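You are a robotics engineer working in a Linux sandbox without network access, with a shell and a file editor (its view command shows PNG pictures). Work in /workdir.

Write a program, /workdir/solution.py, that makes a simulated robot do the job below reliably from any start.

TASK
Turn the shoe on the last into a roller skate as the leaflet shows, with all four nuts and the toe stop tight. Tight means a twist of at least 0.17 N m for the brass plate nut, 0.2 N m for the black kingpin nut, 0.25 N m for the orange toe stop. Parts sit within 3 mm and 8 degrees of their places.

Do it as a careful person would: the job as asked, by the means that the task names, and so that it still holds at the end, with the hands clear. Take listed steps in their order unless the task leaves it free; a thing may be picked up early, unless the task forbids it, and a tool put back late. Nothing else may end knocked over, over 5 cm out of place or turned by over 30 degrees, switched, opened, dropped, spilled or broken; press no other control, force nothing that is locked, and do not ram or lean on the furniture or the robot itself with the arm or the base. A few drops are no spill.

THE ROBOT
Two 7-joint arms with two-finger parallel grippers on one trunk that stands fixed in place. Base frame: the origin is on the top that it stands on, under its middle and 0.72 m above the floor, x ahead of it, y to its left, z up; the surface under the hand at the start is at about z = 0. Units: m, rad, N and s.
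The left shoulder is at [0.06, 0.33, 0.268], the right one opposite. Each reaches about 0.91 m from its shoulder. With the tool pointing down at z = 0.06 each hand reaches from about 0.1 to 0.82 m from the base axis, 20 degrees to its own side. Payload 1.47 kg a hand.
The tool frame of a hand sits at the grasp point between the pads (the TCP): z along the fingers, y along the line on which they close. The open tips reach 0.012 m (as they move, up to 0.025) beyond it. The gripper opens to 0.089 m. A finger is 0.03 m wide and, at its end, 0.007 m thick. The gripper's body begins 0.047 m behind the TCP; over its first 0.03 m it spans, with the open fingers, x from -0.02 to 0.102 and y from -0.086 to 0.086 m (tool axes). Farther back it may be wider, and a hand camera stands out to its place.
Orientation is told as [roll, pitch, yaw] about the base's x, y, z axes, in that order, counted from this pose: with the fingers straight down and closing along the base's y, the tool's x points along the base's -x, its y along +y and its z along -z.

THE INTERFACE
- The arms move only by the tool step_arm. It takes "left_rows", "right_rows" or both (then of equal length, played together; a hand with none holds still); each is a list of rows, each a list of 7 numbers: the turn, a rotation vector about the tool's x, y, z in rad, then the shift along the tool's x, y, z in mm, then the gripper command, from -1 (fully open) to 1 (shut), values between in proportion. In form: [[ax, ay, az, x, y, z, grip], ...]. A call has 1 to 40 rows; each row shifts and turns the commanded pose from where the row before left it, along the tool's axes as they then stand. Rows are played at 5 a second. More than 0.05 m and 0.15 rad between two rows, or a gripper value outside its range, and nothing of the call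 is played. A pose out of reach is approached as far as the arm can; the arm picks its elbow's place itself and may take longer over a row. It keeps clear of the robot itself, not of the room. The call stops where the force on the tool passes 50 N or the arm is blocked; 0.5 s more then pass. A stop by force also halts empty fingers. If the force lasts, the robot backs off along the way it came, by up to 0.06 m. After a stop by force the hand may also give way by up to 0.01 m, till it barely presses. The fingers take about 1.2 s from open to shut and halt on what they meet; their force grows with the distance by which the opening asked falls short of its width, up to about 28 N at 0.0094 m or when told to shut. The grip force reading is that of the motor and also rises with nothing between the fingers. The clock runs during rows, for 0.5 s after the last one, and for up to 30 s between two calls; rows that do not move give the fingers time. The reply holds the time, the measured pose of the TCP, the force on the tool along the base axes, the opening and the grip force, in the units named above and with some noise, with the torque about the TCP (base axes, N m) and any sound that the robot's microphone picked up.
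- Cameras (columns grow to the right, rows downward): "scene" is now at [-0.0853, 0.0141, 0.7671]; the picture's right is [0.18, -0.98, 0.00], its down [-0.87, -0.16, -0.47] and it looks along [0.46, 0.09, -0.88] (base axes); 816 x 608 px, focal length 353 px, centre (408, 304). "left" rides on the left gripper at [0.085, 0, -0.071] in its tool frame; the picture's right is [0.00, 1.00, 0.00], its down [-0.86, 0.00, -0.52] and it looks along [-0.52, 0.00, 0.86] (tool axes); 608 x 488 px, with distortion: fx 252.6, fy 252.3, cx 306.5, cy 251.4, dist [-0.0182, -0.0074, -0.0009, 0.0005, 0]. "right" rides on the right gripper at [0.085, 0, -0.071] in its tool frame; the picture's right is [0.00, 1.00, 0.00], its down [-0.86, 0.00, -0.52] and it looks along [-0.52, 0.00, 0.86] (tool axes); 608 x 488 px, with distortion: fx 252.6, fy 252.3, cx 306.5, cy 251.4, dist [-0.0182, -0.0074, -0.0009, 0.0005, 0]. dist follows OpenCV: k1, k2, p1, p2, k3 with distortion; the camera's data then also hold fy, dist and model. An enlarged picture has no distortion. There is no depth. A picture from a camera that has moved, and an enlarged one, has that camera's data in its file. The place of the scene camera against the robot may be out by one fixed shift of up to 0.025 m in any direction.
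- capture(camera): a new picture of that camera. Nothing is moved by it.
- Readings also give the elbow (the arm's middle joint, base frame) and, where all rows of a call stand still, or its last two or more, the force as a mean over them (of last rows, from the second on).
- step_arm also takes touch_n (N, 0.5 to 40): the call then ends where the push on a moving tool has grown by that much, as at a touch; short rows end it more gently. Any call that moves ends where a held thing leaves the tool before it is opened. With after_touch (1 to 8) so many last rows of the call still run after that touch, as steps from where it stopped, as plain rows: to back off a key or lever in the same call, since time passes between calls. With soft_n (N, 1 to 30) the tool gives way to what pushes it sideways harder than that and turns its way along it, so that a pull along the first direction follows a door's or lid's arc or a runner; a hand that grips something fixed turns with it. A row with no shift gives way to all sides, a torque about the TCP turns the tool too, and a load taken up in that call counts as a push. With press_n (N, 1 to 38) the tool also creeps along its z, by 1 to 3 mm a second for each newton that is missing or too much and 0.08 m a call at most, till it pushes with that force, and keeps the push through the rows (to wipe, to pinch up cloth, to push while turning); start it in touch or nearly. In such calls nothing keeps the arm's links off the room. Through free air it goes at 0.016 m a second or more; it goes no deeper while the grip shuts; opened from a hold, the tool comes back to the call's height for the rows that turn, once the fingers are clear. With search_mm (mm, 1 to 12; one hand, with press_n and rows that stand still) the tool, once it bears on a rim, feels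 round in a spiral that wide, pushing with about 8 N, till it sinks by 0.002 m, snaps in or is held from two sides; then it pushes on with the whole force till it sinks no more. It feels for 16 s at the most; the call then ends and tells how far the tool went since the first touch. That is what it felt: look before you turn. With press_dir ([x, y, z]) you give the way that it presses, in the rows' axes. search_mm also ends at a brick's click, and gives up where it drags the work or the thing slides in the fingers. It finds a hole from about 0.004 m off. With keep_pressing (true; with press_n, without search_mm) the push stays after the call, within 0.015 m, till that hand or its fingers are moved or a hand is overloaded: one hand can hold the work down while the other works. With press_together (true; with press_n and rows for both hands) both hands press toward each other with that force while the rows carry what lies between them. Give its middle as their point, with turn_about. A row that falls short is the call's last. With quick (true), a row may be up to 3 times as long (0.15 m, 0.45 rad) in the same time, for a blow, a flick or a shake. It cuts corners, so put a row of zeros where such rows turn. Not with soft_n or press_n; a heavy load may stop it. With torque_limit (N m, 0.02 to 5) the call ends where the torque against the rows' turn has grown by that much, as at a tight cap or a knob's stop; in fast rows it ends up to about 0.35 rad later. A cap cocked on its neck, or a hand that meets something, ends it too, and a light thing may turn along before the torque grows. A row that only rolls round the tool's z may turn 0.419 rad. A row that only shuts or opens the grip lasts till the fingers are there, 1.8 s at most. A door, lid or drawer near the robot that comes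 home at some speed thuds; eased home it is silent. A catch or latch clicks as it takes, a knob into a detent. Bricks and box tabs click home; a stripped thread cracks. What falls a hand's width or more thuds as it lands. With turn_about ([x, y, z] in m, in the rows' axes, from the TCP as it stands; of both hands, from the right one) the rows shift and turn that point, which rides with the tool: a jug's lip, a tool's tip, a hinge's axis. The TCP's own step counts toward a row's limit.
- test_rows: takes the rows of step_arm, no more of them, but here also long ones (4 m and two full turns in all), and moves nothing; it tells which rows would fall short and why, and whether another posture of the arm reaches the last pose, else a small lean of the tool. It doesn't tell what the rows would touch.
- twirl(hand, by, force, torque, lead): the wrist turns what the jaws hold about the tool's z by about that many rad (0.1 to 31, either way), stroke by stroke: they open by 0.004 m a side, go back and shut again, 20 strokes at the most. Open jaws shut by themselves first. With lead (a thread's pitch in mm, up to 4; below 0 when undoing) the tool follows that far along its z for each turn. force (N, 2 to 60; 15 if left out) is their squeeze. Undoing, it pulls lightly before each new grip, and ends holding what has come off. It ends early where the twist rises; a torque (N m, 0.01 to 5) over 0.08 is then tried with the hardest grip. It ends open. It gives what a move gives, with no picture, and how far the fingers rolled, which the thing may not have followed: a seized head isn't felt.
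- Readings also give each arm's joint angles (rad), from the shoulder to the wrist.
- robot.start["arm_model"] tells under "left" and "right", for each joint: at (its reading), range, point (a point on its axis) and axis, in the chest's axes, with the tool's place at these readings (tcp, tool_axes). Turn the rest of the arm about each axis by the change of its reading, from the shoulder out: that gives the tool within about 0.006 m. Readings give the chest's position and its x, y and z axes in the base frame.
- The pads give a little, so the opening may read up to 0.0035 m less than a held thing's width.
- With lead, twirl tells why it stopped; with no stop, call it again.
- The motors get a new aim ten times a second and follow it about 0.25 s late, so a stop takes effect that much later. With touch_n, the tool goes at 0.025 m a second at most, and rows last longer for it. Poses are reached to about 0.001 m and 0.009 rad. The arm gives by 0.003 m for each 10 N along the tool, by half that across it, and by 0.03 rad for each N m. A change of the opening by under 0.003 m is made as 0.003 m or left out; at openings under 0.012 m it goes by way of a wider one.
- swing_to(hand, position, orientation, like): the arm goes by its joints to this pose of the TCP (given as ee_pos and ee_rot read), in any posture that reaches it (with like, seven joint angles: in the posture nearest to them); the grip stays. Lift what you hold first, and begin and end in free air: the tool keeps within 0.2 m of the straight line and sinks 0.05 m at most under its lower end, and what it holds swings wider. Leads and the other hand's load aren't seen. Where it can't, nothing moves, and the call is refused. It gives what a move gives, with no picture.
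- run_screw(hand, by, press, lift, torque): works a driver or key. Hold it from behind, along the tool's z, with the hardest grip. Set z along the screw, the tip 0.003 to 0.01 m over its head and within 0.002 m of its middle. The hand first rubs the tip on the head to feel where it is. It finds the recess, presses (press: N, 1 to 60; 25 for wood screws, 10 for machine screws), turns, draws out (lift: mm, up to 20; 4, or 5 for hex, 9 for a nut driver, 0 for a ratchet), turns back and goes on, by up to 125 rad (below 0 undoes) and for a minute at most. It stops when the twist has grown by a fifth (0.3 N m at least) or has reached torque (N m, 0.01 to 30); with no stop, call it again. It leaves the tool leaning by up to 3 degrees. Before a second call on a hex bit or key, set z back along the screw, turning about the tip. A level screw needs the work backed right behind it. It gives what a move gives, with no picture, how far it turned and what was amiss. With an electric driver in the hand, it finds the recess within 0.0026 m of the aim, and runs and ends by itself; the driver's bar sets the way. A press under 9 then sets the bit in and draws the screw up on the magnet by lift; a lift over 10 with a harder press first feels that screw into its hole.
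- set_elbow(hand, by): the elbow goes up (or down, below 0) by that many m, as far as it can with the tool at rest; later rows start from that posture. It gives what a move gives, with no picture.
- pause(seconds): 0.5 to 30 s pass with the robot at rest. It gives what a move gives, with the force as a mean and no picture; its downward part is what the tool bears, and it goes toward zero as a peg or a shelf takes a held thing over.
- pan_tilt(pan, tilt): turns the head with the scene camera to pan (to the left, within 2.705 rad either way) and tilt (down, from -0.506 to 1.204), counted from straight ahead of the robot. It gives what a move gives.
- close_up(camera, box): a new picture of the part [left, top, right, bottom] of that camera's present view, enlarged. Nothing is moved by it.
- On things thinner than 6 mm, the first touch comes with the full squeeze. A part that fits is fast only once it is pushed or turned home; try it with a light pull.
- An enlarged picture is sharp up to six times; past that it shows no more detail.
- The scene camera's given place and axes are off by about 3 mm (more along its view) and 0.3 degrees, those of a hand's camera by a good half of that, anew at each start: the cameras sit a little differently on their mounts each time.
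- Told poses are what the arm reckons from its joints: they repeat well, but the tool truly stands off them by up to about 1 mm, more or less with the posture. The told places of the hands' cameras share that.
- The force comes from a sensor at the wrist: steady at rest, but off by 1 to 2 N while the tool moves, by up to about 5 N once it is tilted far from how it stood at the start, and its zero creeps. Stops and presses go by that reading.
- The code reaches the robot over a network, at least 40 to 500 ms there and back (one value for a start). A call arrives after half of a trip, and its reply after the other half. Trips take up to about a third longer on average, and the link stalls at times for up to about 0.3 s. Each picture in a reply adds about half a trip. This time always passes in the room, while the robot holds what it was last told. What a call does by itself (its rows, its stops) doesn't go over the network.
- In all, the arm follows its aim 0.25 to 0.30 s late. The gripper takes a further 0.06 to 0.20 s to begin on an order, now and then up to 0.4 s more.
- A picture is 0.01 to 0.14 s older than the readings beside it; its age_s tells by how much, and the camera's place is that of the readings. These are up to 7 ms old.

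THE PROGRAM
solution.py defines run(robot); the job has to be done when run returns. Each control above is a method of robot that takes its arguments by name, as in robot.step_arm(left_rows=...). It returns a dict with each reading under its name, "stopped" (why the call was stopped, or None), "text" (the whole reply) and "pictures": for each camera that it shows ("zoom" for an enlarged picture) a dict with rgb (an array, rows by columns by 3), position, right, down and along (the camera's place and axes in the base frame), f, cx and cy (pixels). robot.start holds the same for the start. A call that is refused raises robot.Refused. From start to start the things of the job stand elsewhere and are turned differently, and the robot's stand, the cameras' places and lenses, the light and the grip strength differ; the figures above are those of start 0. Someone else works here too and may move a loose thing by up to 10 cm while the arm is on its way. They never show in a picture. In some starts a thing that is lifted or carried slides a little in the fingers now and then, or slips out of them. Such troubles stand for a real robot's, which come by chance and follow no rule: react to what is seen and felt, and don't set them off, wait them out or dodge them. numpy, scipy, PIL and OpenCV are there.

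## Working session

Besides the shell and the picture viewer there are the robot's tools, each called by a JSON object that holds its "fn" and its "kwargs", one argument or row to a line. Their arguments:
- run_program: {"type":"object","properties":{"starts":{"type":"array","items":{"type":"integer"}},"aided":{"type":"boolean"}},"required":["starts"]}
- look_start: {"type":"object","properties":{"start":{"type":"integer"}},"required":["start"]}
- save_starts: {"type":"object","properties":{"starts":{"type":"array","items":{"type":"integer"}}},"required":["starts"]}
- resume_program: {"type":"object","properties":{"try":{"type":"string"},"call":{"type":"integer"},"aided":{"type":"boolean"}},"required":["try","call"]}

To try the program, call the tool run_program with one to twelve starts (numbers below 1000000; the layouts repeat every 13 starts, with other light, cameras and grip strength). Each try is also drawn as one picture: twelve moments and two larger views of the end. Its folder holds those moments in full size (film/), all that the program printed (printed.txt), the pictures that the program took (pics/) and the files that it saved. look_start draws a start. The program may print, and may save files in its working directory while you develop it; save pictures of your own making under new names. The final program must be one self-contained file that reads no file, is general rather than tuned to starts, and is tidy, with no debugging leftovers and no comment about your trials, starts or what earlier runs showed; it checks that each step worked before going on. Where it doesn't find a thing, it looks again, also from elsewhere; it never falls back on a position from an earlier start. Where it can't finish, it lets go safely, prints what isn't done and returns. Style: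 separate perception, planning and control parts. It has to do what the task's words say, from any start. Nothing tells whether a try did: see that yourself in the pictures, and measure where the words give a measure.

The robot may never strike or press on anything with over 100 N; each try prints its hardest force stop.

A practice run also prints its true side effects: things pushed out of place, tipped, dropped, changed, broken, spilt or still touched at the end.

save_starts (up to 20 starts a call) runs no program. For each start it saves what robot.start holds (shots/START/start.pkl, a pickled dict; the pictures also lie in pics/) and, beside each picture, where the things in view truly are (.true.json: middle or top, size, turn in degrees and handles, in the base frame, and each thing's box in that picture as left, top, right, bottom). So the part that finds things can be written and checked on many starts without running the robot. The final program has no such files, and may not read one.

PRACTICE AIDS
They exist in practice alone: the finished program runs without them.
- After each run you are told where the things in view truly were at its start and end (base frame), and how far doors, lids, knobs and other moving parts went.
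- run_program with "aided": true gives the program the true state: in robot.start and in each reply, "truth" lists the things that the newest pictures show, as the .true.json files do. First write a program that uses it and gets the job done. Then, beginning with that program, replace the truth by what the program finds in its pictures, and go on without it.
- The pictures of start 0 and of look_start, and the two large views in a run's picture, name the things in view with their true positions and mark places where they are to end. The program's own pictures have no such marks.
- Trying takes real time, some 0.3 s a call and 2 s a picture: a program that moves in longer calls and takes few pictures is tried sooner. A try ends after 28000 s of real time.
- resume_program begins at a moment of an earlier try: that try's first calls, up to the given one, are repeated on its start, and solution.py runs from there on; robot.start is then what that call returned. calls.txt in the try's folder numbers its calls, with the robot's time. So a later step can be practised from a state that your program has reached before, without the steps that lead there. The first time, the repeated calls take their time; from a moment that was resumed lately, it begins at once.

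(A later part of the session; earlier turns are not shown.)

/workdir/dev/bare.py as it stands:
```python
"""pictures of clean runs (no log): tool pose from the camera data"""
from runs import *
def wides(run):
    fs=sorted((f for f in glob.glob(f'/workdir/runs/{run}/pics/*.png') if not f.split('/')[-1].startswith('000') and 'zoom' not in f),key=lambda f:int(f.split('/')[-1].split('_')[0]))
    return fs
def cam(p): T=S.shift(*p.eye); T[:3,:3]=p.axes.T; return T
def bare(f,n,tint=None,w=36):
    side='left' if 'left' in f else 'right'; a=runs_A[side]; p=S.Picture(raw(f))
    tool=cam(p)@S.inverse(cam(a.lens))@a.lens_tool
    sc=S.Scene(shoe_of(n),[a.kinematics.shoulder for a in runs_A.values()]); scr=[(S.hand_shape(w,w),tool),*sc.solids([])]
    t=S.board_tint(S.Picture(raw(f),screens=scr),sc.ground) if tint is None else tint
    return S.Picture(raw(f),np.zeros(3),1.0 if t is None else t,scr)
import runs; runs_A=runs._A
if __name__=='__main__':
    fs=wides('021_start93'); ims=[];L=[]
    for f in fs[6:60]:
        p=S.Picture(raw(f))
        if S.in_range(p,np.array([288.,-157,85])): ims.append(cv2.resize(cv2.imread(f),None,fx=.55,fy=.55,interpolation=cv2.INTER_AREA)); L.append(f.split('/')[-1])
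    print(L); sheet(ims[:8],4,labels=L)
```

View /workdir/dev/m1.png

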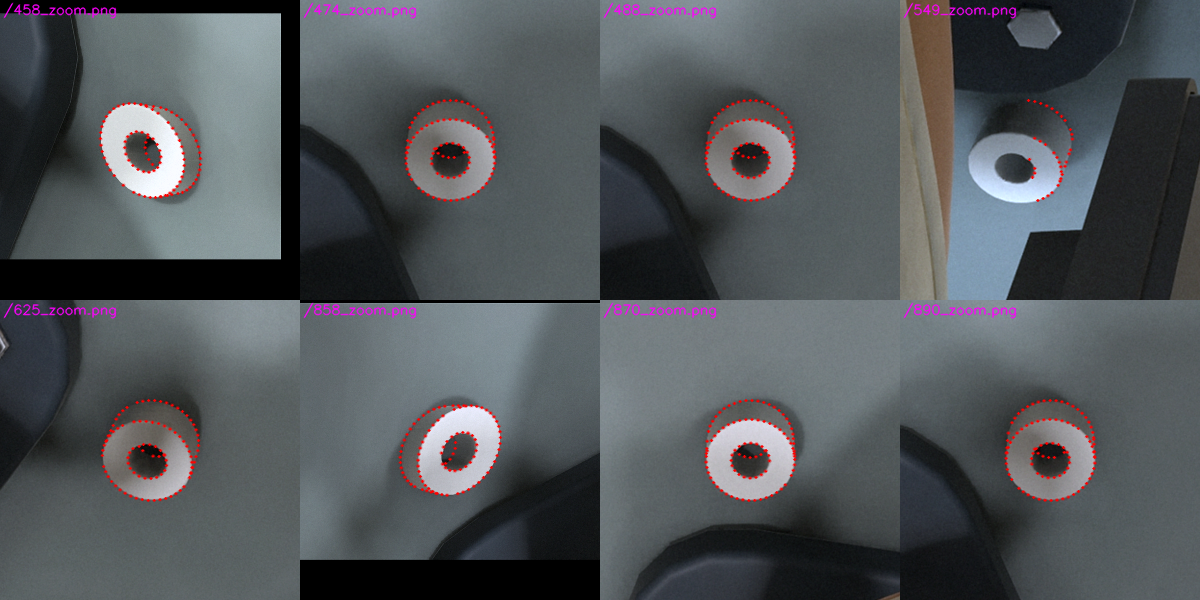

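```bash
cd /workdir; wc -l src/*; cat src/e_grasping.py
```

```text
   276 src/a_geometry.py
   198 src/b_kit.py
   171 src/c1_fitting.py
   395 src/c2_finding.py
   225 src/d_motion.py
   211 src/e_grasping.py
   195 src/f_arm.py
   200 src/g_looking.py
   340 src/h_handling.py
  2211 total


# =================================================================================================
# Planning: how to take a part, how to bring it to its seat and where to put it down
# =================================================================================================

STEEPEST = 62.0         # the tool's tilt
HOVER = 75.0            # the gap between a carried part and the sole
RELEASE = 6.0           # how much wider the jaws go to leave a part
COCKED = 10.0           # a part that is tilted more on its pin will not slide down


@dataclass
class Grasp:
    tool: np.ndarray        # where the jaws shut
    load: Thing             # the part in the tool's frame, once they are shut
    opening: float
    cost: float
    run_up: float                   # how far the hand goes straight in
    ready: np.ndarray = None        # the posture from which it does

    @property
    def before(self):
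        return self.tool @ shift(z=-self.run_up)

    @property
    def after(self):
        return shift(z=60) @ self.tool


def squared(thing):
    """The pose of a round part, turned about its axis till its y axis lies level."""
    axis = thing.pose[:3, 2]
    heading = np.arctan2(axis[1], axis[0]) if length(axis[:2]) > 1e-3 else 0.0
    return shift(*thing.place) @ spin(heading * Z) @ turn(Y, angle_between(axis, Z))


def holds(part):
    """The ways to hold a part, as (cost, the tool's pose in the part's frame)."""
    def tool(aside=0.0, short=0.0, width=part.width):
        return DOWN @ shift(-aside, 0, part.bite - short - finger_reach(width))

    if part is PLATE:
        by_edges = [(0.0, shift(14, 0, 3) @ turn(Z, yaw) @ tool()) for yaw in (0, 180)]
        by_kingpin = [(5 - side + abs(aside) / 8,
                       shift(side * KINGPIN_X, 0, 30) @ turn(Z, yaw) @ turn(Y, lean) @ tool(aside, 0, KINGPIN_WIDTH))
                      for side in (1, -1) for yaw in (-90, 90) for lean in range(-120, 121, 10) for aside in (0, -8, 8)]
        by_faces = [(abs(lean) / 30 + abs(x - 14) / 30, shift(x, side * 10, 3) @ turn(X, -side * 90) @ turn(Z, yaw)
                     @ turn(Y, lean) @ tool(0, 0, PLATE_THICKNESS))
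                    for side in (1, -1) for yaw in (0, 180) for x in (14, -14) for lean in range(-45, 46, 15)]
        from_behind = [(2 + abs(lean) / 30 + abs(x - 14) / 20,
                        shift(x, 0, 3) @ turn(Z, yaw) @ turn(Y, 180 + lean) @ tool(0, -6))
                       for yaw in (0, 180) for x in (14, -25, 55) for lean in range(-45, 46, 15)]
        return by_edges + by_kingpin + by_faces + from_behind
    if part is TRUCK:
        by_hanger = [(roll / 4, turn(Y, -roll) @ shift(y=side * 14) @ turn(Z, yaw) @ tool())
                     for roll in (0, 8) for side in (-1, 1) for yaw in (-90, 90)]
        by_wheel = [(2.0, turn(Y, -roll) @ shift(y=side * WHEEL_Y) @ turn(Z, yaw) @ tool(0, 14, WHEEL_WIDTH))
                    for roll in range(-275, 76, 10) for side in (-1, 1) for yaw in (0, 180)]
        return by_hanger + by_wheel
    waist = 8 if part is TOE_STOP else 0
    leans = {side * lean for lean in (*range(0, 166, 15), 4, 8, 20, 37, 173) for side in (-1, 1)} | {180}
    return [(abs(lean) / 10 + off_centre + off_depth, shift(z=waist) @ turn(Y, lean) @ tool(aside, short))
            for lean in sorted(leans)
            for aside, off_centre in ((3, 0), (-4, 0.6), (10, 1.2), (-10, 1.2))
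            for short, off_depth in ((0, 0), (2, 1), (-3, 0) if abs(lean) > 20 else (3.2, 3))]


def grasp_poses(thing, hold):
    """The tool poses at which shutting the jaws gives a hold."""
    if thing.part not in ROUND:
        return [thing.pose @ hold]
    pose = squared(thing)
    return [pose @ turn(Z, yaw) @ hold for yaw in range(0, 360, 15)]


def seatings(room, seat, place, load, joints):
    """The (tool pose, posture above it) pairs that bring a load to rest on its pin, the best first."""
    if tilt_of(inverse(load.pose) @ DOWN) > (24 if load.part in ROUND else 12) or load.width != load.part.width:
        return
    boxes = hand_shape(round(load.width), round(load.width + RELEASE)).solids
    now, ranked = room.arm.forward(joints)[0], []
    for yaw in range(0, 360, 15) if load.part in ROUND else [0]:
        tool = shift(z=seat.landing) @ place @ turn(Z, yaw) @ inverse(load.pose)
        gap = min(room.clearance(boxes, shift(z=z) @ tool, enough=4) for z in (0, 15))
        if gap > 0.8 or load.part not in ROUND:
            ranked.append((gap_between(now, tool)[1] / 200 - gap, yaw, tool))
    for *_, tool in sorted(ranked):
        posture = room.reach(hover_over(tool, load), tool)
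        if posture is not None:
            yield tool, posture


def hover_over(tool, load):
    return shift(z=SOLE_TOP + HOVER - carry(tool, load.points)[:, 2].min()) @ tool


def lettings(load):
    """The (cost, turn, height) at which a load can be let go over level ground, so that it comes to
    lie well; the best first."""
    part = load.part
    if part in ROUND:
        tipping = (9,) if part is TOE_STOP else (11, 22, 32, 110)
        tilts = {side * tilt for tilt in (0, *tipping, 80, 90, 100, 170, 180) for side in (-1, 1)}
    elif part is PLATE:
        tilts = {side * tilt for tilt in (0, 25, 33, 42, 108, 125, 140, 165) for side in (-1, 1)}
    else:
        tilts = [TRUCK_DROOP, 33, *range(10, -231, -10)]
    hand = hand_shape(round(load.width), round(load.width + 2 * RELEASE))
    found = []
    for tilt in tilts:
        lying = turn(X if part is PLATE else Y, tilt)
        tool = lying @ inverse(load.pose)
        if tilt_of(tool @ DOWN) <= STEEPEST:
            bottom, tips = carry(lying, part.shape.skin)[:, 2].min(), carry(tool, hand.skin)[:, 2].min() - 0.7
            if tips > bottom - 2.5:
                wrong = abs(tilt - TRUCK_DROOP * (part is TRUCK))
                cost = wrong / 10 + max(bottom - tips, 0) + tilt_of(tool @ DOWN) / 25
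                found.append((cost, lying, -min(bottom, tips)))
    return sorted(found, key=lambda letting: letting[0])


def put_downs(room, load, near):
    """The (tool pose, posture above it) pairs that lay a load on a free spot of the board, or the
    plate back on its battens."""
    part, ground = load.part, room.ground
    spots = carry(ground.shoe, [(x, y, FLOOR) for x in spaced(*BOARD_X, 30) for y in spaced(*BOARD_Y, 30)])
    spots = spots[ground.over(BOARD, spots, -min(part.size, 50) - 22)]
    spots = [spot for spot in spots if length((room.points - spot)[:, :2]).min() > min(part.size, 45) + 22]
    tall = room.points[room.points[:, 2] > 100]
    spots.sort(key=lambda spot: length(spot - near) + 2 * abs(length((spot - room.arm.shoulder)[:2]) - 400)
               - 3 * min(length((tall - spot)[:, :2]).min(), 140))
    places = [ground.shoe @ BATTENS @ turn(Z, yaw) @ shift(-PLATE_MIDDLE[0]) for yaw in (0, 180) if part is PLATE]
    places += [shift(*spot) @ turn(Z, yaw) for spot in spots[:25] for yaw in range(0, 360, 30)]
    hand = hand_boxes(load.width + 2 * RELEASE)
    for (_, lying, height), place in itertools.product(lettings(load), places):
        top = (place @ lying)[:3, 2]
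        if part is PLATE and top[2] < 0 < top[:2] @ (ground.shoe - place)[:2, 3]:
            continue                        # the shoe would be in the way of the next grasp
        tool = shift(z=height) @ place @ lying @ inverse(load.pose)
        over = shift(z=15) @ tool
        if room.clearance(part.boxes, over @ load.pose) > 14 and room.clearance(hand, over, -50 * Z) > 14:
            posture = room.reach(shift(z=60) @ tool, tool, tool @ shift(z=-50))
            if posture is not None:
                yield tool, posture


def grasps(thing, wanted=None):
    """All ways to take a thing, the plainest first; those turned otherwise than wanted cost more."""
    found, run_up = [], 85 if thing.part in RINGS else 100
    for cost, hold in holds(thing.part):
        load = Thing(thing.part, inverse(hold))
        for tool in grasp_poses(thing, hold):
            tilt = angle_between(tool[:3, 2], -Z)
            if tilt <= STEEPEST and all(sum(gap_between(tool, failed)) > 10 for failed in thing.failed):
                awkward = tilt / 30 + 3 * abs(tool[2, 1])
                astray = 0 if wanted is None or gap_between(tool, wanted)[1] < 18 else 2.5
                found += [Grasp(tool, load, load.width + play, cost + awkward + astray + tight, run_up)
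                          for play, tight in ((12, 0), (7, 1.5))]
    return sorted(found, key=lambda grasp: grasp.cost)


def approach(room, grasp):
    """The posture from which the hand goes straight in to a grasp and lifts the thing, or None."""
    cramped = length(carry(grasp.tool, WRIST) - room.arm.shoulder) < CRAMPED
    while cramped and grasp.run_up < 120 and room.arm.posture(grasp.before) is None:
        grasp.run_up += 20
    poses = grasp.before, grasp.tool, grasp.after
    postures = (room.reach(*poses, swivel=swivel) for swivel in ((0, SWIVEL, -SWIVEL) if cramped else (0,)))
    return next((posture for posture in postures if posture is not None), None)


def best_grasp(room, thing, seat, place, joints, wanted=None):
    """The handiest way for one arm to take a thing for its seat, or None.

    A grasp from which the thing has to be put down and taken anew costs more.
    """
    @lru_cache(maxsize=None)
    def sequel(load):
        if next(seatings(room, seat, place, load, joints), None):
            return 0.0
        return min([5 + cost for cost, *_ in lettings(load)], default=np.inf)

    best = None
    for grasp in grasps(thing, wanted):
        limit = np.inf if best is None else best.cost
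        if grasp.cost >= limit:
            break
        if grasp.cost + sequel(grasp.load) >= limit:
            continue
        hand = hand_shape(round(grasp.load.width), round(grasp.opening))
        gap = room.clearance(hand.solids, grasp.tool, -60 * Z, enough=8)
        height = room.height_of(carry(grasp.tool, hand.skin)) if gap > 0.7 else 0
        grasp.cost += sequel(grasp.load) + np.interp(gap, (0.7, 2, 8), (7, 2, 0)) + max(2 - height, 0)
        if height > 0.6 and grasp.cost < limit:
            grasp.ready = approach(room, grasp)
            if grasp.ready is not None:
                grasp.cost += 0.3 * travel_time(joints, grasp.ready) + 2 * abs(grasp.ready[2])
                best = grasp if grasp.cost < limit else best
    return best


def grasps_on_pin(room, thing, seat, place, joints):
    """The ways to take hold of a part that is on its pin, or hangs cocked on the tip."""
    if tilt_of(thing.pose) > COCKED:
        yield from filter(None, [best_grasp(room, thing, seat, place, joints)])
    opening = thing.part.width + RELEASE * (1 if thing.part in ROUND else 2)
    for cost, hold in sorted(holds(thing.part), key=lambda choice: choice[0])[:8]:
        load = Thing(thing.part, inverse(hold))
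        ways = seatings(room, seat, moved_to(place, thing.place - seat.landing * Z), load, joints)
        yield from (Grasp(tool, load, opening, cost, 0, posture) for tool, posture in itertools.islice(ways, 2))
```

```bash
cd /workdir; cat dev/t_n4.py; echo -----; cat dev/t_n3.py; echo ----; cat dev/t_near2.py; echo ----; cat dev/t_plan.py; cat dev/build.sh
```

```text
from bare import *
from t_near2 import scene,arms
fs=sorted((f for f in glob.glob('/workdir/runs/021_start95/pics/*.png') if not f.split('/')[-1].startswith('000')),key=lambda f:int(f.split('/')[-1].split('_')[0]))
c=np.array([229.,168,17]); sc=scene(8); sc.plate=S.shift(2.5,1); ims=[];L=[]
sc.loose=[S.Thing(S.RETAINER,S.shift(287,369,21)),S.Thing(S.RETAINER,S.shift(287,431,21)),S.Thing(S.BLACK,S.shift(373,401,17)),S.Thing(S.BLACK,S.shift(396,468,17))]
a=arms[0]; room=S.Room(a.kinematics,sc.ground,sc.solids(sc.loose)+[(arms[1].parked,np.eye(4))])
last=None
for f in fs[60:]:
    if 'zoom' not in f: last=f; continue
    p=S.Picture(raw(f))
    if S.length(p.project(c)-p.size/2)<60 and p.focal[0]>600:
        w=bare(last,95); p=S.Picture(raw(f),np.zeros(3),w.tint,sc.solids([]))
        th=S.identify([S.WHITE],S.shift(*c),[p],sc.ground)
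        print(f[-13:],p.eye,th and (th.place,round(S.tilt_of(th.pose)),round(th.quality,2)))
        ims.append(draw(p,[(S.WHITE.shape,th.pose if th else S.shift(*c))],3,300)); L.append(f[-13:])
        if th and len(ims)<7:
            t=time.time(); g=S.best_grasp(room,th,S.LEAFLET[8],sc.place_for(S.LEAFLET[8]),a.parking)
            print('   ',g and (g.cost,g.ready,[len(r) for r in S.routes(room,a.parking,g.ready,S.hand_boxes(34))],room.arm_clearance(g.ready,S.hand_boxes(34))),round(time.time()-t))
sheet(ims[:8],4,labels=L)
-----
from t_near2 import *
sc=scene(8); sc.plate=S.shift(2.5,1); a=arms[0]; room=S.Room(a.kinematics,sc.ground,sc.solids([])+[(arms[1].parked,np.eye(4))])
th=S.Thing(S.WHITE,S.shift(229,168,17)); pose=th.pose
names='f1 f2 f3 f4 f5 f6'.split(); names=[n for n in names for _ in (0,1)]+'b1 b2 box cam arm wrist'.split()
def scan(yaw):
  R=[]
  for lean in range(-68,69,4):
    for aside in (-10,0,10):
      for short in (0,2,3.5):
        hold=S.turn(S.Y,lean)@S.DOWN@S.shift(-aside,0,3-short-S.finger_reach(21.8)); tool=pose@S.turn(S.Z,yaw)@hold
        hand=S.hand_shape(22,29); gap=room.clearance(hand.solids,tool,-60*S.Z,enough=8)
        if gap>0.7:
            h=room.height_of(S.carry(tool,hand.skin))
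            if h>0.6:
                load=S.Thing(S.WHITE,S.inverse(hold)); g=S.Grasp(tool,load,29,0,85)
                R.append((round(gap,1),yaw,lean,aside,short,round(h,1),bool(S.lettings(load)),S.approach(room,g) is not None,S.carry(tool,S.WRIST).round().tolist()))
  return R
with mp.Pool(2) as p: R=sum(p.map(scan,range(0,360,5)),[])
ok=[r for r in R if r[-2]]; print(len(R),len(ok))
for r in sorted(ok)[::-1][:14]: print(r)
print(S.best_grasp(room,th,S.LEAFLET[8],sc.place_for(S.LEAFLET[8]),a.parking))
----
from t_chain import *
import multiprocessing as mp
_seat=S.seatings; C={}
def seatings(room,seat,place,load,joints):
    k=(seat.name,load.pose.round(2).tobytes(),room.arm.shoulder[1]>0)
    if k not in C: C[k]=next(_seat(room,seat,place,load,joints),None)
    return iter([C[k]] if C[k] else [])
S.seatings=seatings
def scene(k):
    sc=S.Scene(shoe_of(n),[a.kinematics.shoulder for a in arms]); sc.fitted=S.LEAFLET[:k]; return sc
def one(a):
    k,x,y=a; seat=S.LEAFLET[k]; part=seat.part; sc=scene(k)
    pose=S.shift(x,y,30); pose=S.shift(z=-sc.ground.gap(part.shape,pose))@pose
    th=S.Thing(part,pose)
    if pose[2,3]>20 or S.SHOE.holds(S.carry(S.inverse(sc.shoe),th.points+(0,0,.5))).any(): return '  # '
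    for a in sorted(arms,key=lambda a:abs(a.kinematics.shoulder[1]-y)):
        room=S.Room(a.kinematics,sc.ground,sc.solids([])+[(arms[a is arms[0]].parked,np.eye(4))])
        g=S.best_grasp(room,th,seat,sc.place_for(seat),a.parking)
        if g is not None:
            view=next(S.viewpoints(room,a.parking,th.place,170,S.hand_boxes(30)),None) is not None
            return '%3.0f%s'%(S.tilt_of(g.tool@S.DOWN),'v' if not view else a.side[0])
    return '  - '
if __name__=='__main__':
  ys=(-120,-105,-90,-80,30,150,165,180,195,210); xs=(178,190,205,225,245,267,290,310,330,343)
  for k in map(int,sys.argv[1:]):
    t=time.time()
    print('    ',''.join('%4d'%y for y in ys),flush=True)
    with mp.Pool(2) as p:
        R=p.imap(one,[(k,x,y) for x in xs for y in ys])
        for x in xs: print(x,' ',''.join(next(R) for y in ys),flush=True)
    print(S.LEAFLET[k].name,'%.0fs'%(time.time()-t))
----
from data import *
from fake import Fake
np.set_printoptions(precision=1,suppress=True,linewidth=190)
F='/workdir/dev/poses.pkl'
if not os.path.exists(F):
    P={}
    for n in STARTS:
        g=S.Ground(shoe_of(n)); P[n]=[]
        for t,w,zs in groups(n):
            part=getattr(S,NAMES[t['name']]); c=np.array(t['centre'])*1000
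            rough=S.shift(*c)@S.turn(S.Z,0 if part in S.ROUND else t['yaw'])
            th=S.locate(part,rough,[pic(e) for e in zs],g)
            P[n].append((NAMES[t['name']],th.pose,th.quality))
    pickle.dump(P,open(F,'wb'))
P=pickle.load(open(F,'rb'))
only=[int(a) for a in sys.argv[1:]] or STARTS
for n in only:
    r=Fake(S,n%13); arms=[S.Arm(r,s) for s in ('left','right')]
    sc=S.Scene(shoe_of(n),[a.kinematics.shoulder for a in arms]); sc.loose=[S.Thing(getattr(S,k),T,q) for k,T,q in P[n]]
    print('LAYOUT',n%13,len(sc.loose))
    for seat in S.LEAFLET:
        if not sc.lying(seat.part): sc.fitted.append(seat); continue
        th=sc.lying(seat.part)[0]; out=[]; t0=time.time()
        for a in sorted(arms,key=lambda a:abs(a.kinematics.shoulder[1]-th.place[1])):
            room=S.Room(a.kinematics,sc.ground,sc.solids([x for x in sc.loose if x is not th])+[(arms[a is arms[0]].parked,np.eye(4))])
            q=a.kinematics.raised(a.kinematics.posture(S.shift(*th.place[:2],320)@S.DOWN) if 0 else S.parking(a.kinematics),320)
            g=S.best_grasp(room,th,seat,sc.place_for(seat),q)
            if g is None: out.append(a.side+' none'); continue
            s=next(S.seatings(room,seat,sc.place_for(seat),g.load,q),None)
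            d='direct' if s else 'put' if next(S.put_downs(room,g.load,th.place),None) else 'STUCK'
            hand=S.hand_shape(round(g.load.width),round(g.opening))
            out.append(f"{a.side[0]} c{g.cost:.1f} tilt{S.tilt_of(g.tool@S.DOWN):.0f} lean{S.tilt_of(S.inverse(g.load.pose)@S.DOWN):.0f} at{g.load.place} op{g.opening:.0f} ru{g.run_up} sw{g.ready[2]:.1f} gap{room.clearance(hand.solids,g.tool):.1f} {d}"+(f" sg{room.clearance(S.hand_shape(round(th.part.width),round(th.part.width+6)).solids,s[0]):.1f}" if s else ''))
            if g.cost<5: break
        if len(out)>1 or S.tilt_of(th.pose)>1 and th.part is not S.TRUCK or g.cost>4: print(' ',seat.name[:14],th.place,f'{S.tilt_of(th.pose):.0f}',' | '.join(out),f'{time.time()-t0:.1f}s')
        sc.loose.remove(th); sc.fitted.append(seat)
#!/bin/bash
# build.sh [extra files...]: solution.py = src/* (+ dev extras)
cd /workdir; cat src/*.py "$@" > solution.py; python3 -m pyflakes solution.py 2>/dev/null; python3 -c "import ast;ast.parse(open('solution.py').read())"; wc -l solution.py
```

```bash
cd /workdir; cat src/d_motion.py src/h_handling.py
```

```text
# =================================================================================================
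# Planning: the arm's postures, the free room, and ways through it
# =================================================================================================

WRIST = (0, 0, -247)        # in the tool's frame
CRAMPED = 240.0             # with the wrist nearer to the shoulder, the elbow may have to lean
SWIVEL = 0.95               # rad; how far it leans
TRAVEL_HEIGHT = 320.0


class Kinematics:
    """Where a seven-joint arm's tool is for given joint angles, and the other way round."""

    def __init__(self, model, chest):
        self.zero = np.array(model["at"])
        self.low, self.high = np.array(model["range"]).T
        self.points = carry(chest, 1000 * np.array(model["point"]))
        self.axes = unit(model["axis"]) @ chest[:3, :3].T
        tool = shift(*(1000 * np.array(model["tcp"])))
        tool[:3, :3] = Rotation.from_matrix(np.array(model["tool_axes"]).T).as_matrix()
        self.tool = chest @ tool
        self.shoulder = self.points[0]
        self.sense = np.sign(self.axes[0, 2])
        self.refused = []                       # postures that the robot would not go to, once for each try

    def forward(self, joints):
        """The tool's pose, and a point on each joint's axis and its direction."""
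        rotation, offset = np.eye(3), np.zeros(3)
        points, axes = np.empty((2, 7, 3))
        for i, change in enumerate(joints - self.zero):
            points[i], axes[i] = rotation @ self.points[i] + offset, rotation @ self.axes[i]
            rotation = rotation @ cv2.Rodrigues(change * self.axes[i])[0]
            offset = points[i] - rotation @ self.points[i]
        pose = shift(*offset)
        pose[:3, :3] = rotation
        return pose @ self.tool, points, axes

    def solve(self, goal, joints, keep_swivel=False):
        """The joint angles near the given ones that bring the tool to a pose, or None."""
        joints, least = np.array(joints, float), np.inf
        for count in range(25):
            pose, points, axes = self.forward(joints)
            error = np.r_[(goal - pose)[:3, 3] / 300, rotation_vector(goal @ inverse(pose))]
            if length(error) < 3e-4:
                return joints
            if count > 5 and length(error) > 0.9 * least:
                break
            least = length(error)
            jacobian = np.vstack([np.cross(axes, pose[:3, 3] - points).T / 300, axes.T])
            jacobian[:, 2] *= not keep_swivel
            change = jacobian.T @ np.linalg.solve(jacobian @ jacobian.T + 1e-3 * np.eye(6), error)
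            joints += change / max(1, np.abs(change).max() / 0.5)
            joints[:6] = np.clip(joints, self.low, self.high)[:6]
        return None

    def slack(self, joints):
        """How far the joints are from the ends of their ranges."""
        return min((joints - self.low).min(), (self.high - joints).min())

    def bearing(self, place):
        return np.arctan2(*(place - self.shoulder)[1::-1])

    def posture(self, goal, swivel=0.0):
        """Elbow-up joint angles for a tool pose that leave every joint some play, or None.

        The robot swings only to poses that it also reaches with the elbow upright.
        """
        if swivel and self.posture(goal) is None:
            return None
        bearing = self.bearing(carry(goal, WRIST))
        roll = (bearing - np.arctan2(-goal[1, 0], -goal[0, 0])) % (2 * np.pi) - np.pi
        guess = np.array([self.sense * bearing, -0.3, 0, 2.4, 0, 1.0, self.sense * roll])
        joints = self.solve(goal, guess + swivel * np.array([-0.65, 0, 1, 0, 0.9, 0, -0.6]), keep_swivel=True)
        if joints is None or sum(np.abs(joints - other)[:6].max() < 0.08 for other in self.refused) > 1:
            return None
        joints[6] = (joints[6] + np.pi) % (2 * np.pi) - np.pi
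        return joints if self.slack(joints) > 0.05 and abs(joints[4]) < 2.0 else None

    def follow(self, joints, goal):
        """The joint angles after a straight move to a pose, or None if a joint runs out."""
        start = self.forward(joints)[0]
        steps = 1 + int(gap_between(start, goal)[0] / 30)
        turning = rotation_vector(inverse(start) @ goal)
        for share in np.arange(1, steps + 1) / steps:
            place = start[:3, 3] + share * (goal - start)[:3, 3]
            after = self.solve(moved_to(start @ spin(share * turning), place), joints)
            if after is None or self.slack(after) < 0.02 or np.abs(after - joints).max() > 0.6:
                return None
            joints = after
        return joints

    def raised(self, joints, farthest=560):
        """A posture above the given one with the tool upright and the wrist rolled alike."""
        place = place_of(self.forward(joints)[0])
        bearing = self.bearing(place)
        radius = np.clip(length((place - self.shoulder)[:2]), 260, farthest)
        place = self.shoulder * (1, 1, 0) + (radius * np.cos(bearing), radius * np.sin(bearing), TRAVEL_HEIGHT)
        yaw = bearing - np.pi - self.sense * np.clip(joints[6], -2.9, 2.9)
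        return self.posture(shift(*place) @ spin(yaw * Z) @ DOWN)


def hand_boxes(opening, load=None):
    """The boxes, in the tool's frame, around the hand and what it holds."""
    boxes = hand_shape(round(opening), round(opening)).solids
    return boxes if load is None else (*boxes, box_around(load.points))


class Room:
    """Everything that one arm must keep clear of, as points, and the ground."""

    def __init__(self, arm, ground, solids):
        self.arm, self.ground = arm, ground
        self.points = np.concatenate([carry(pose, shape.skin) for shape, pose in solids])
        self.foreign = self.points[length((self.points - arm.shoulder)[:, :2]) > 90][::3]

    def height_of(self, points, margin=1.0):
        """How far the lowest of some points is above the board or the table."""
        points = points[points[:, 2] < points[:, 2].min() + BOARD_TOP]
        return (points[:, 2] - self.ground.level(points, margin, bare=True)).min()

    def clearance(self, boxes, tool, sweep=np.zeros(3), enough=30.0):
        """The least distance to the things from boxes on the tool, while it shifts along its axes."""
        low = np.array([box.low for box in boxes]) + np.minimum(sweep, 0)
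        high = np.array([box.high for box in boxes]) + np.maximum(sweep, 0)
        for stride in (17, 1):              # a few of the points will often show a clash
            points = carry(inverse(tool), self.points[::stride])
            points = points[((points > low.min(0) - enough) & (points < high.max(0) + enough)).all(1), None]
            gaps = np.maximum(np.maximum(low - points, points - high), 0)
            gap = np.sqrt(np.einsum("ijk,ijk->ij", gaps, gaps).min(initial=enough ** 2))
            if gap == 0:
                break
        return gap

    def arm_clearance(self, joints, boxes):
        """The least distance from the hand and the forearm to anything, the ground included."""
        tool = self.arm.forward(joints)[0]
        corners = np.array([list(itertools.product(*zip(box.low, box.high))) for box in boxes]).reshape(-1, 3)
        return min(self.clearance(boxes, tool), self.link_clearance(joints), self.height_of(carry(tool, corners), 10))

    def link_clearance(self, joints):
        elbow, wrist = self.arm.forward(joints)[1][[3, 5]]
        return length(self.foreign[:, None] - np.linspace(elbow, wrist, 5)).min() - 60

    def reach(self, *poses, swivel=0.0):
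        """The posture at the first of some poses, if the tool can go on straight through the others."""
        postures = [self.arm.posture(poses[0], swivel)]
        for pose in poses[1:]:
            postures.append(None if postures[-1] is None else self.arm.follow(postures[-1], pose))
        if postures[-1] is not None and min(map(self.link_clearance, postures)) > 10:
            return postures[0]
        return None

    def sees(self, eye, target):
        """Whether nothing tall stands between an eye and a target."""
        offsets = self.points[self.points[:, 2] > target[2] + 45] - target
        line = unit(eye - target)
        offsets = offsets[offsets @ line < length(eye - target)]
        return length(np.cross(offsets, line)).min(initial=np.inf) > 16


def routes(room, start, goal, boxes):
    """Lists of postures that lead by joint moves from start to goal, the best first.

    Drawing the hand in as it rises keeps a load away from the table's edge.
    """
    def clearance(a, b):
        steps = 2 + int(max(np.abs(b - a)[:6].max() / 0.06, abs(b - a)[6] / 0.2))
        return min(room.arm_clearance(joints, boxes) for joints in np.linspace(a, b, steps))

    wanted = min(18.0, *(0.85 * room.arm_clearance(end, boxes) for end in (start, goal)))
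    up, over, drawn_in = room.arm.raised(start), room.arm.raised(goal), room.arm.raised(start, 320)
    if up is not None and drawn_in is not None and travel_time(up, drawn_in) < 0.1:
        drawn_in = None
    unrolled = None if over is None else room.arm.raised(np.r_[start[:6], over[6]])
    second_best = []
    for vias in ([], [drawn_in], [up], [over], [drawn_in, over], [up, over], [up, unrolled, over]):
        if all(via is not None for via in vias):
            route = [*vias, goal]
            least = min(clearance(a, b) for a, b in zip([start, *vias], route))
            if least >= max(wanted, 4):
                yield route
            elif least >= 4:
                second_best.append((-least, len(second_best), route))
    yield from (route for *_, route in sorted(second_best))


def way_out(room, tool, boxes):
    """Where a hand that may be under the shoe or its wheels has to draw back to, before it goes up."""
    for back in range(0, 120, 20) if tool[2, 3] < SOLE_TOP else ():
        pose = tool @ shift(z=-back)
        if all(room.clearance(boxes, shift(z=z) @ pose, enough=3) > 1 for z in range(20, 230, 15)):
            return pose
    return tool


def travel_time(start, goal):
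    return max(np.abs(goal - start)[:6].max(), 0.5 * abs(goal - start)[6])


def viewpoints(room, joints, target, height, boxes):
    """Postures from which the hand's camera looks down at a target, the handiest first."""
    for extra, aside in ((0, 0.25), (0, 0), (60, 0.1), (60, 0.4), (130, 0.1), (130, 0.45)):
        found = []
        for yaw in range(0, 360, 20):
            eye = shift(*target) @ shift(z=height + extra) @ turn(Z, yaw) @ DOWN @ shift(aside * (height + extra))
            tool = eye @ shift(*-CAMERA_PLACE)
            if room.clearance(boxes, tool) >= 22 and room.sees(place_of(eye), target):
                posture = room.reach(tool)
                if posture is not None:
                    found.append(posture)
        yield from sorted(found, key=lambda posture: travel_time(joints, posture))[:3]


def parking(arm):
    """A posture that leaves the table to the other arm."""
    bearing = 55 * np.sign(arm.shoulder[1])
    return arm.posture(shift(*arm.shoulder[:2], TRAVEL_HEIGHT) @ turn(Z, bearing) @ shift(300) @ turn(Z, 180) @ DOWN)


def parked_shape(arm):
    """The room that a parked arm takes."""
    foot, hand = shift(*arm.shoulder[:2]), arm.forward(parking(arm))[0]
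    return Shape(tube(170, 0, 205, foot), tube(285, 205, 600, foot), tube(230, -300, 30, hand), step=7)


# =================================================================================================
# Control: taking, placing and screwing
# =================================================================================================

WRIST_SWEEP = 2.6           # rad either way
PATIENCE = 10               # troubles in one step


def draw_back(bench):
    """Brings the hand out from under what overhangs it; returns why it was stopped, or None."""
    arm = bench.arm
    pose = way_out(bench.room(), arm.aim, hand_boxes(arm.width))
    return arm.move(pose, 10, touch_n=15) if gap_between(arm.aim, pose)[0] > 1 else None


def rise(bench):
    """Lifts the hand straight up till it is clear of everything; a load that is caught stays behind."""
    arm, room = bench.arm, bench.room()
    draw_back(bench)
    boxes = hand_boxes(arm.width, arm.load)
    for height in range(0, 270, 10):
        tool = shift(z=height) @ arm.aim
        if room.clearance(boxes, tool) > 25 and tool[2, 3] > 75:
            break
    if not height:
        return
    caught = arm.load is not None and (arm.move(shift(z=10) @ arm.aim, 2, touch_n=11) or arm.move(tool, 10, touch_n=11))
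    if caught:
        arm.let_go()
    if arm.move(tool, 20) or caught:
        raise Trouble(f"the {arm.side} hand met something on its way up")


def plan_grasp(bench, arm, thing, seat, wanted=None):
    return best_grasp(bench.room(arm, thing), thing, seat, bench.scene.place_for(seat), arm.joints, wanted)


def look_closely(bench, arms, thing):
    """Looks at a loose thing and at what lies around it, with the first of some arms that can;
    returns the enlarged picture."""
    for arm in arms:
        bench.use(arm)
        if bench.view(thing.place, 170 if thing.part in RINGS else 210):
            look_round(bench)
            return examine(bench, thing)
    raise Trouble(f"the {thing.part.name} cannot be looked at")


def get_ready(bench, thing, seat):
    """Brings the handier arm in front of a thing, looking at it on the way; returns the grasp."""
    arm = bench.arm_for(thing.place)
    first = look_closely(bench, (arm, bench.other(arm)), thing)
    arm = bench.arm
    grasp = plan_grasp(bench, arm, thing, seat)
    if grasp is None or grasp.cost > 7:
        rival = plan_grasp(bench, bench.other(arm), thing, seat)
        if rival is not None and (grasp is None or rival.cost + 2 < grasp.cost):
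            arm = bench.other(arm)
            first = look_closely(bench, [arm], thing)
            grasp = plan_grasp(bench, arm, thing, seat)
    seen_twice = False
    for _ in range(10):
        if grasp is None:
            break
        arm.grip(grasp.opening)
        way, angle = gap_between(arm.tool, grasp.before)
        in_front = seen_twice and way < 22 and angle < 18
        if in_front and arm.can_reach(grasp.tool):
            return grasp
        if not in_front and arm.go(bench.room(), grasp.ready):
            examine(bench, thing, [first])
            seen_twice = True
        else:
            thing.failed.append(grasp.tool)
        grasp = plan_grasp(bench, arm, thing, seat, grasp.tool)
    raise Trouble(f"there is no way to take the {thing.part.name}")


def close_on(arm, tool, load):
    """Goes straight in to a tool pose and shuts the jaws on a part."""
    part, opening = load.part, arm.opening
    stopped = arm.move(tool @ shift(z=-45), 25) or arm.settle(tool @ shift(z=-14))
    stopped = stopped or arm.move(arm.aim @ shift(z=carry(inverse(arm.tool), place_of(tool))[2]), 3, touch_n=4)
    if stopped and gap_between(arm.tool, tool)[0] > 2.5:
        raise Trouble(f"the fingers met something on their way to the {part.name}")
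    if stopped:
        arm.move(arm.aim @ shift(z=-0.7))
    arm.grip(0)
    if not -2.5 < arm.width - load.width < 3.2:
        arm.grip(opening)
        raise Trouble(f"the jaws did not get the {part.name}")
    miss = carry(inverse(arm.tool), place_of(tool)) * (1, 0, 1)
    arm.load = Thing(part, shift(*miss) @ load.pose)


def take(bench, seat):
    """Picks up a part for a seat."""
    scene, part = bench.scene, seat.part
    if scene.missing(part):
        search(bench, [part])
    if scene.missing(part):                 # nothing better turned up
        bench.vain_searches += 1
        scene.misses.clear()
    if not scene.lying(part):
        raise Trouble(f"no {part.name} is to be found")
    thing = min(scene.lying(part), key=lambda thing: (scene.setbacks(thing), -thing.quality))
    scene.misses.append(thing)
    grasp = get_ready(bench, thing, seat)
    arm = bench.arm
    try:
        close_on(arm, grasp.tool, grasp.load)
    except Trouble:
        thing.failed.append(grasp.tool)
        arm.move(grasp.before, 20)
        raise
    scene.misses.pop()
    scene.loose.remove(thing)
    if arm.move(shift(z=15) @ arm.aim, 8, touch_n=15) or draw_back(bench) or arm.move(shift(z=45) @ arm.aim, 20):
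        raise Trouble(f"the {part.name} does not come away")


def put_down(bench):
    """Lays what the hand holds on a free spot of the board."""
    arm, room = bench.arm, bench.room()
    for tool, posture in itertools.islice(put_downs(room, arm.load, place_of(arm.tool)), 12):
        if arm.go(room, posture) and arm.can_reach(tool):
            arm.move(shift(z=14) @ tool, 10, touch_n=7) or arm.move(shift(z=-2) @ tool, 3, touch_n=4)
            bench.scene.add(Thing(arm.load.part, arm.tool @ arm.load.pose))
            arm.let_go(2 * RELEASE)
            arm.move(arm.aim @ shift(z=-50), 15)
            return
    raise Trouble(f"there is no place for the {arm.load.part.name}")


def bring_over(bench, seat):
    """Carries the load above its pin; returns the tool pose at which it will come to rest on it, or
    None if it cannot go on as it is held."""
    arm, room, place = bench.arm, bench.room(), bench.scene.place_for(seat)
    for looked in (False, True, True):
        for tool, posture in itertools.islice(seatings(room, seat, place, arm.load, arm.joints), 4):
            way, angle = gap_between(arm.tool, hover_over(tool, arm.load))
            if looked and way < 30 and angle < 25:
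                return tool
            if arm.go(room, posture):
                look_at_load(bench)
                break
        else:
            break
    return None


def lower(arm, seat, tool):
    """Lowers the load down its pin, feeling for the hole where it meets a rim.

    A nut that sinks past its thread is upside down.
    """
    def left():
        return arm.tool[2, 3] - tool[2, 3]

    def sink():
        if left() > -4:
            arm.move(shift(z=-left() - 4.5) @ arm.aim, 3, touch_n=4)

    part, slack = seat.part, min(2.5, 0.45 * (seat.entry - seat.landing))
    for _ in range(3):
        sink()
        for feeling in ({}, {"search_mm": 4}):
            if left() > slack:
                arm.play([arm.row()] * 5, press_n=6, press_dir=(-arm.tool[2, :3]).tolist(), **feeling)
                if part.twist and left() <= slack:
                    arm.move(shift(z=1.5) @ arm.aim)
                    sink()
        if left() <= -3.3:
            if part.twist:
                arm.load = Thing(part, arm.load.pose @ turn(X, 180))
            raise Trouble(f"the {part.name} does not come to rest where it should")
        if left() <= 2.5:
            return
    if part.twist or left() > seat.entry - 6:
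        raise Trouble(f"the {part.name} does not go on its pin")


def put_on(bench, seat):
    """Puts the load on its pin and lets go; False if it cannot go on as it is held."""
    arm, tool = bench.arm, bring_over(bench, seat)
    if tool is None:
        return False
    above = shift(z=seat.entry - seat.landing + 6) @ tool
    if sum(gap_between(arm.aim, hover_over(tool, arm.load))) > 6:
        arm.move(hover_over(tool, arm.load), 15)
    if arm.settle(above):
        raise Trouble(f"the {seat.part.name} met something above its pin")
    lower(arm, seat, tool)
    arm.let_go()
    return True


def take_hold_on_pin(bench, seat, seen):
    """Grips a part where it was seen on its pin."""
    arm, room = bench.arm, bench.room()
    for grasp in grasps_on_pin(room, seen, seat, bench.scene.place_for(seat), arm.joints):
        arm.grip(grasp.opening)
        if arm.go(room, grasp.ready):
            close_on(arm, grasp.tool, grasp.load)
            return
    raise Trouble(f"the {seat.name} is out of reach")


def screw_down(bench, seat):
    """Turns the nut that the open jaws stand around, stroke by stroke, till it is tight.

    A nut that never gets tight is kept in the jaws, and taken to be upside down.
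    """
    arm, part = bench.arm, seat.part
    axis = bench.scene.skate @ shift(seat.pose[0, 3], 0, seat.tips + finger_reach(part.width))

    def stroke(angle, pitch, step):
        count = max(1, int(np.ceil(abs(angle) / step)))
        return [arm.row(shift(z=pitch * angle / count / (2 * np.pi)) @ spin(angle / count * Z))] * count

    def take_anew(roll):
        arm.grip(part.width + 5)
        centred = axis @ turn(Z, heading_of(inverse(axis) @ arm.aim @ DOWN)) @ DOWN
        rows = arm.rows_to(centred, 5) + stroke(min(roll - arm.roll, 0), 0, 0.41)
        if arm.play(rows):
            raise Trouble(f"the fingers met something beside the {seat.name}")
        arm.grip(0)
        if abs(arm.width - part.width) > 2.5:
            arm.grip(part.width + 5)
            raise Trouble(f"the {seat.name} is not between the jaws")

    twist, snug = 1.35 * part.twist, False
    for _ in range(20):
        take_anew(1.0 if snug else -WRIST_SWEEP)
        if not snug:
            snug = "torque" in (arm.play(stroke(WRIST_SWEEP - arm.roll, 1.2 * PITCH, 0.41), torque_limit=0.1) or "")
        elif "torque" in (arm.play(stroke(1.2, 0, 0.04), torque_limit=twist) or ""):
            arm.grip(part.width + 5)
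            return
        else:
            twist, snug = max(twist - 0.015, 1.15 * part.twist), False
    arm.load = Thing(part, inverse(arm.tool) @ bench.scene.place_for(seat) @ turn(X, 180))
    raise Trouble(f"the {seat.name} does not get tight")


# =================================================================================================
# Control: the job
# =================================================================================================

def free_hand(bench):
    """Brings the hand clear and lays down what it holds."""
    rise(bench)
    if bench.arm.load is not None:
        put_down(bench)


def fit_part(bench, seat, on_pin):
    """Fits a loose part, or finishes the one that was seen on the pin; False if the part has to be
    laid down and taken anew."""
    if on_pin is None:
        take(bench, seat)
    else:
        take_hold_on_pin(bench, seat, on_pin)
        height = on_pin.place[2] - bench.scene.place_for(seat)[2, 3]
        if seat.part.twist and height < seat.landing + 2 and tilt_of(on_pin.pose) < COCKED:
            bench.arm.let_go()
        else:
            rise(bench)
    if bench.arm.load is not None and not put_on(bench, seat):
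        return False
    if seat.part.twist:
        screw_down(bench, seat)
    return True


def do_step(bench, seat, troubles):
    """Does one step of the leaflet and makes sure of it.

    Screwing and troubles may have shifted the plate, and after troubles the part may be on its pin.
    """
    fitted, part, on_pin = bench.scene.fitted, seat.part, None
    free_hand(bench)
    if fitted and (troubles or fitted[-1].part is PLATE or fitted[-1].part.twist):
        measure_plate(bench)
    if troubles:
        seen, height = look_at_pin(bench, seat)
        if height < SEATED and seen.quality > PLAINLY and not part.twist:
            return
        on_pin = seen if seen.quality > (0.46 if part is PLATE or troubles > 2 else 0.25 + 0.07 * troubles) else None
    for _ in range(6):
        finished, on_pin = fit_part(bench, seat, on_pin), None
        free_hand(bench)
        if finished:
            seen, height = look_at_pin(bench, seat)
            if height < SEATED and seen.quality > FAINTLY:
                return
            raise Trouble(f"the {part.name} is not seen in its place")
    raise Trouble(f"the {part.name} does not come to lie the right way up")


def assemble(bench):
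    """Goes through the leaflet, and tries each step again where it runs into trouble."""
    scene, troubles = bench.scene, Counter()
    while scene.open_seats:
        seat = scene.open_seats[0]
        try:
            do_step(bench, seat, troubles[seat])
        except Trouble as trouble:
            print(f"{seat.name}: {trouble}")
            troubles[seat] += 1
            if troubles[seat] >= PATIENCE or bench.vain_searches > 2:
                raise Trouble(f"the {seat.name} could not be fitted") from trouble
            continue
        print(f"{seat.name}: done")
        scene.fitted.append(seat)
        if seat is TOE_TRUCK and troubles[seat]:            # in falling it may have upset the other one
            scene.fitted.remove(HEEL_TRUCK)
            troubles[HEEL_TRUCK] += 1


def run(robot):
    bench = None
    try:
        bench = Bench(robot)
        for arm in bench.arms[::-1]:
            measure_shoe(bench, arm)
            arm.grip(36)
        search(bench, (*LARGE, *RINGS))
        assemble(bench)
    except (Trouble, robot.Refused) as trouble:
        print(f"Stopped: {trouble}.")
        print("Not done: " + ", ".join(seat.name for seat in (bench.scene.open_seats if bench else LEAFLET)) + ".")
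    if bench is not None and bench.arm is not None:
        try:
            free_hand(bench)
            bench.park(bench.arm)
        except (Trouble, robot.Refused) as trouble:
            print(f"The hand is not clear: {trouble}.")
```

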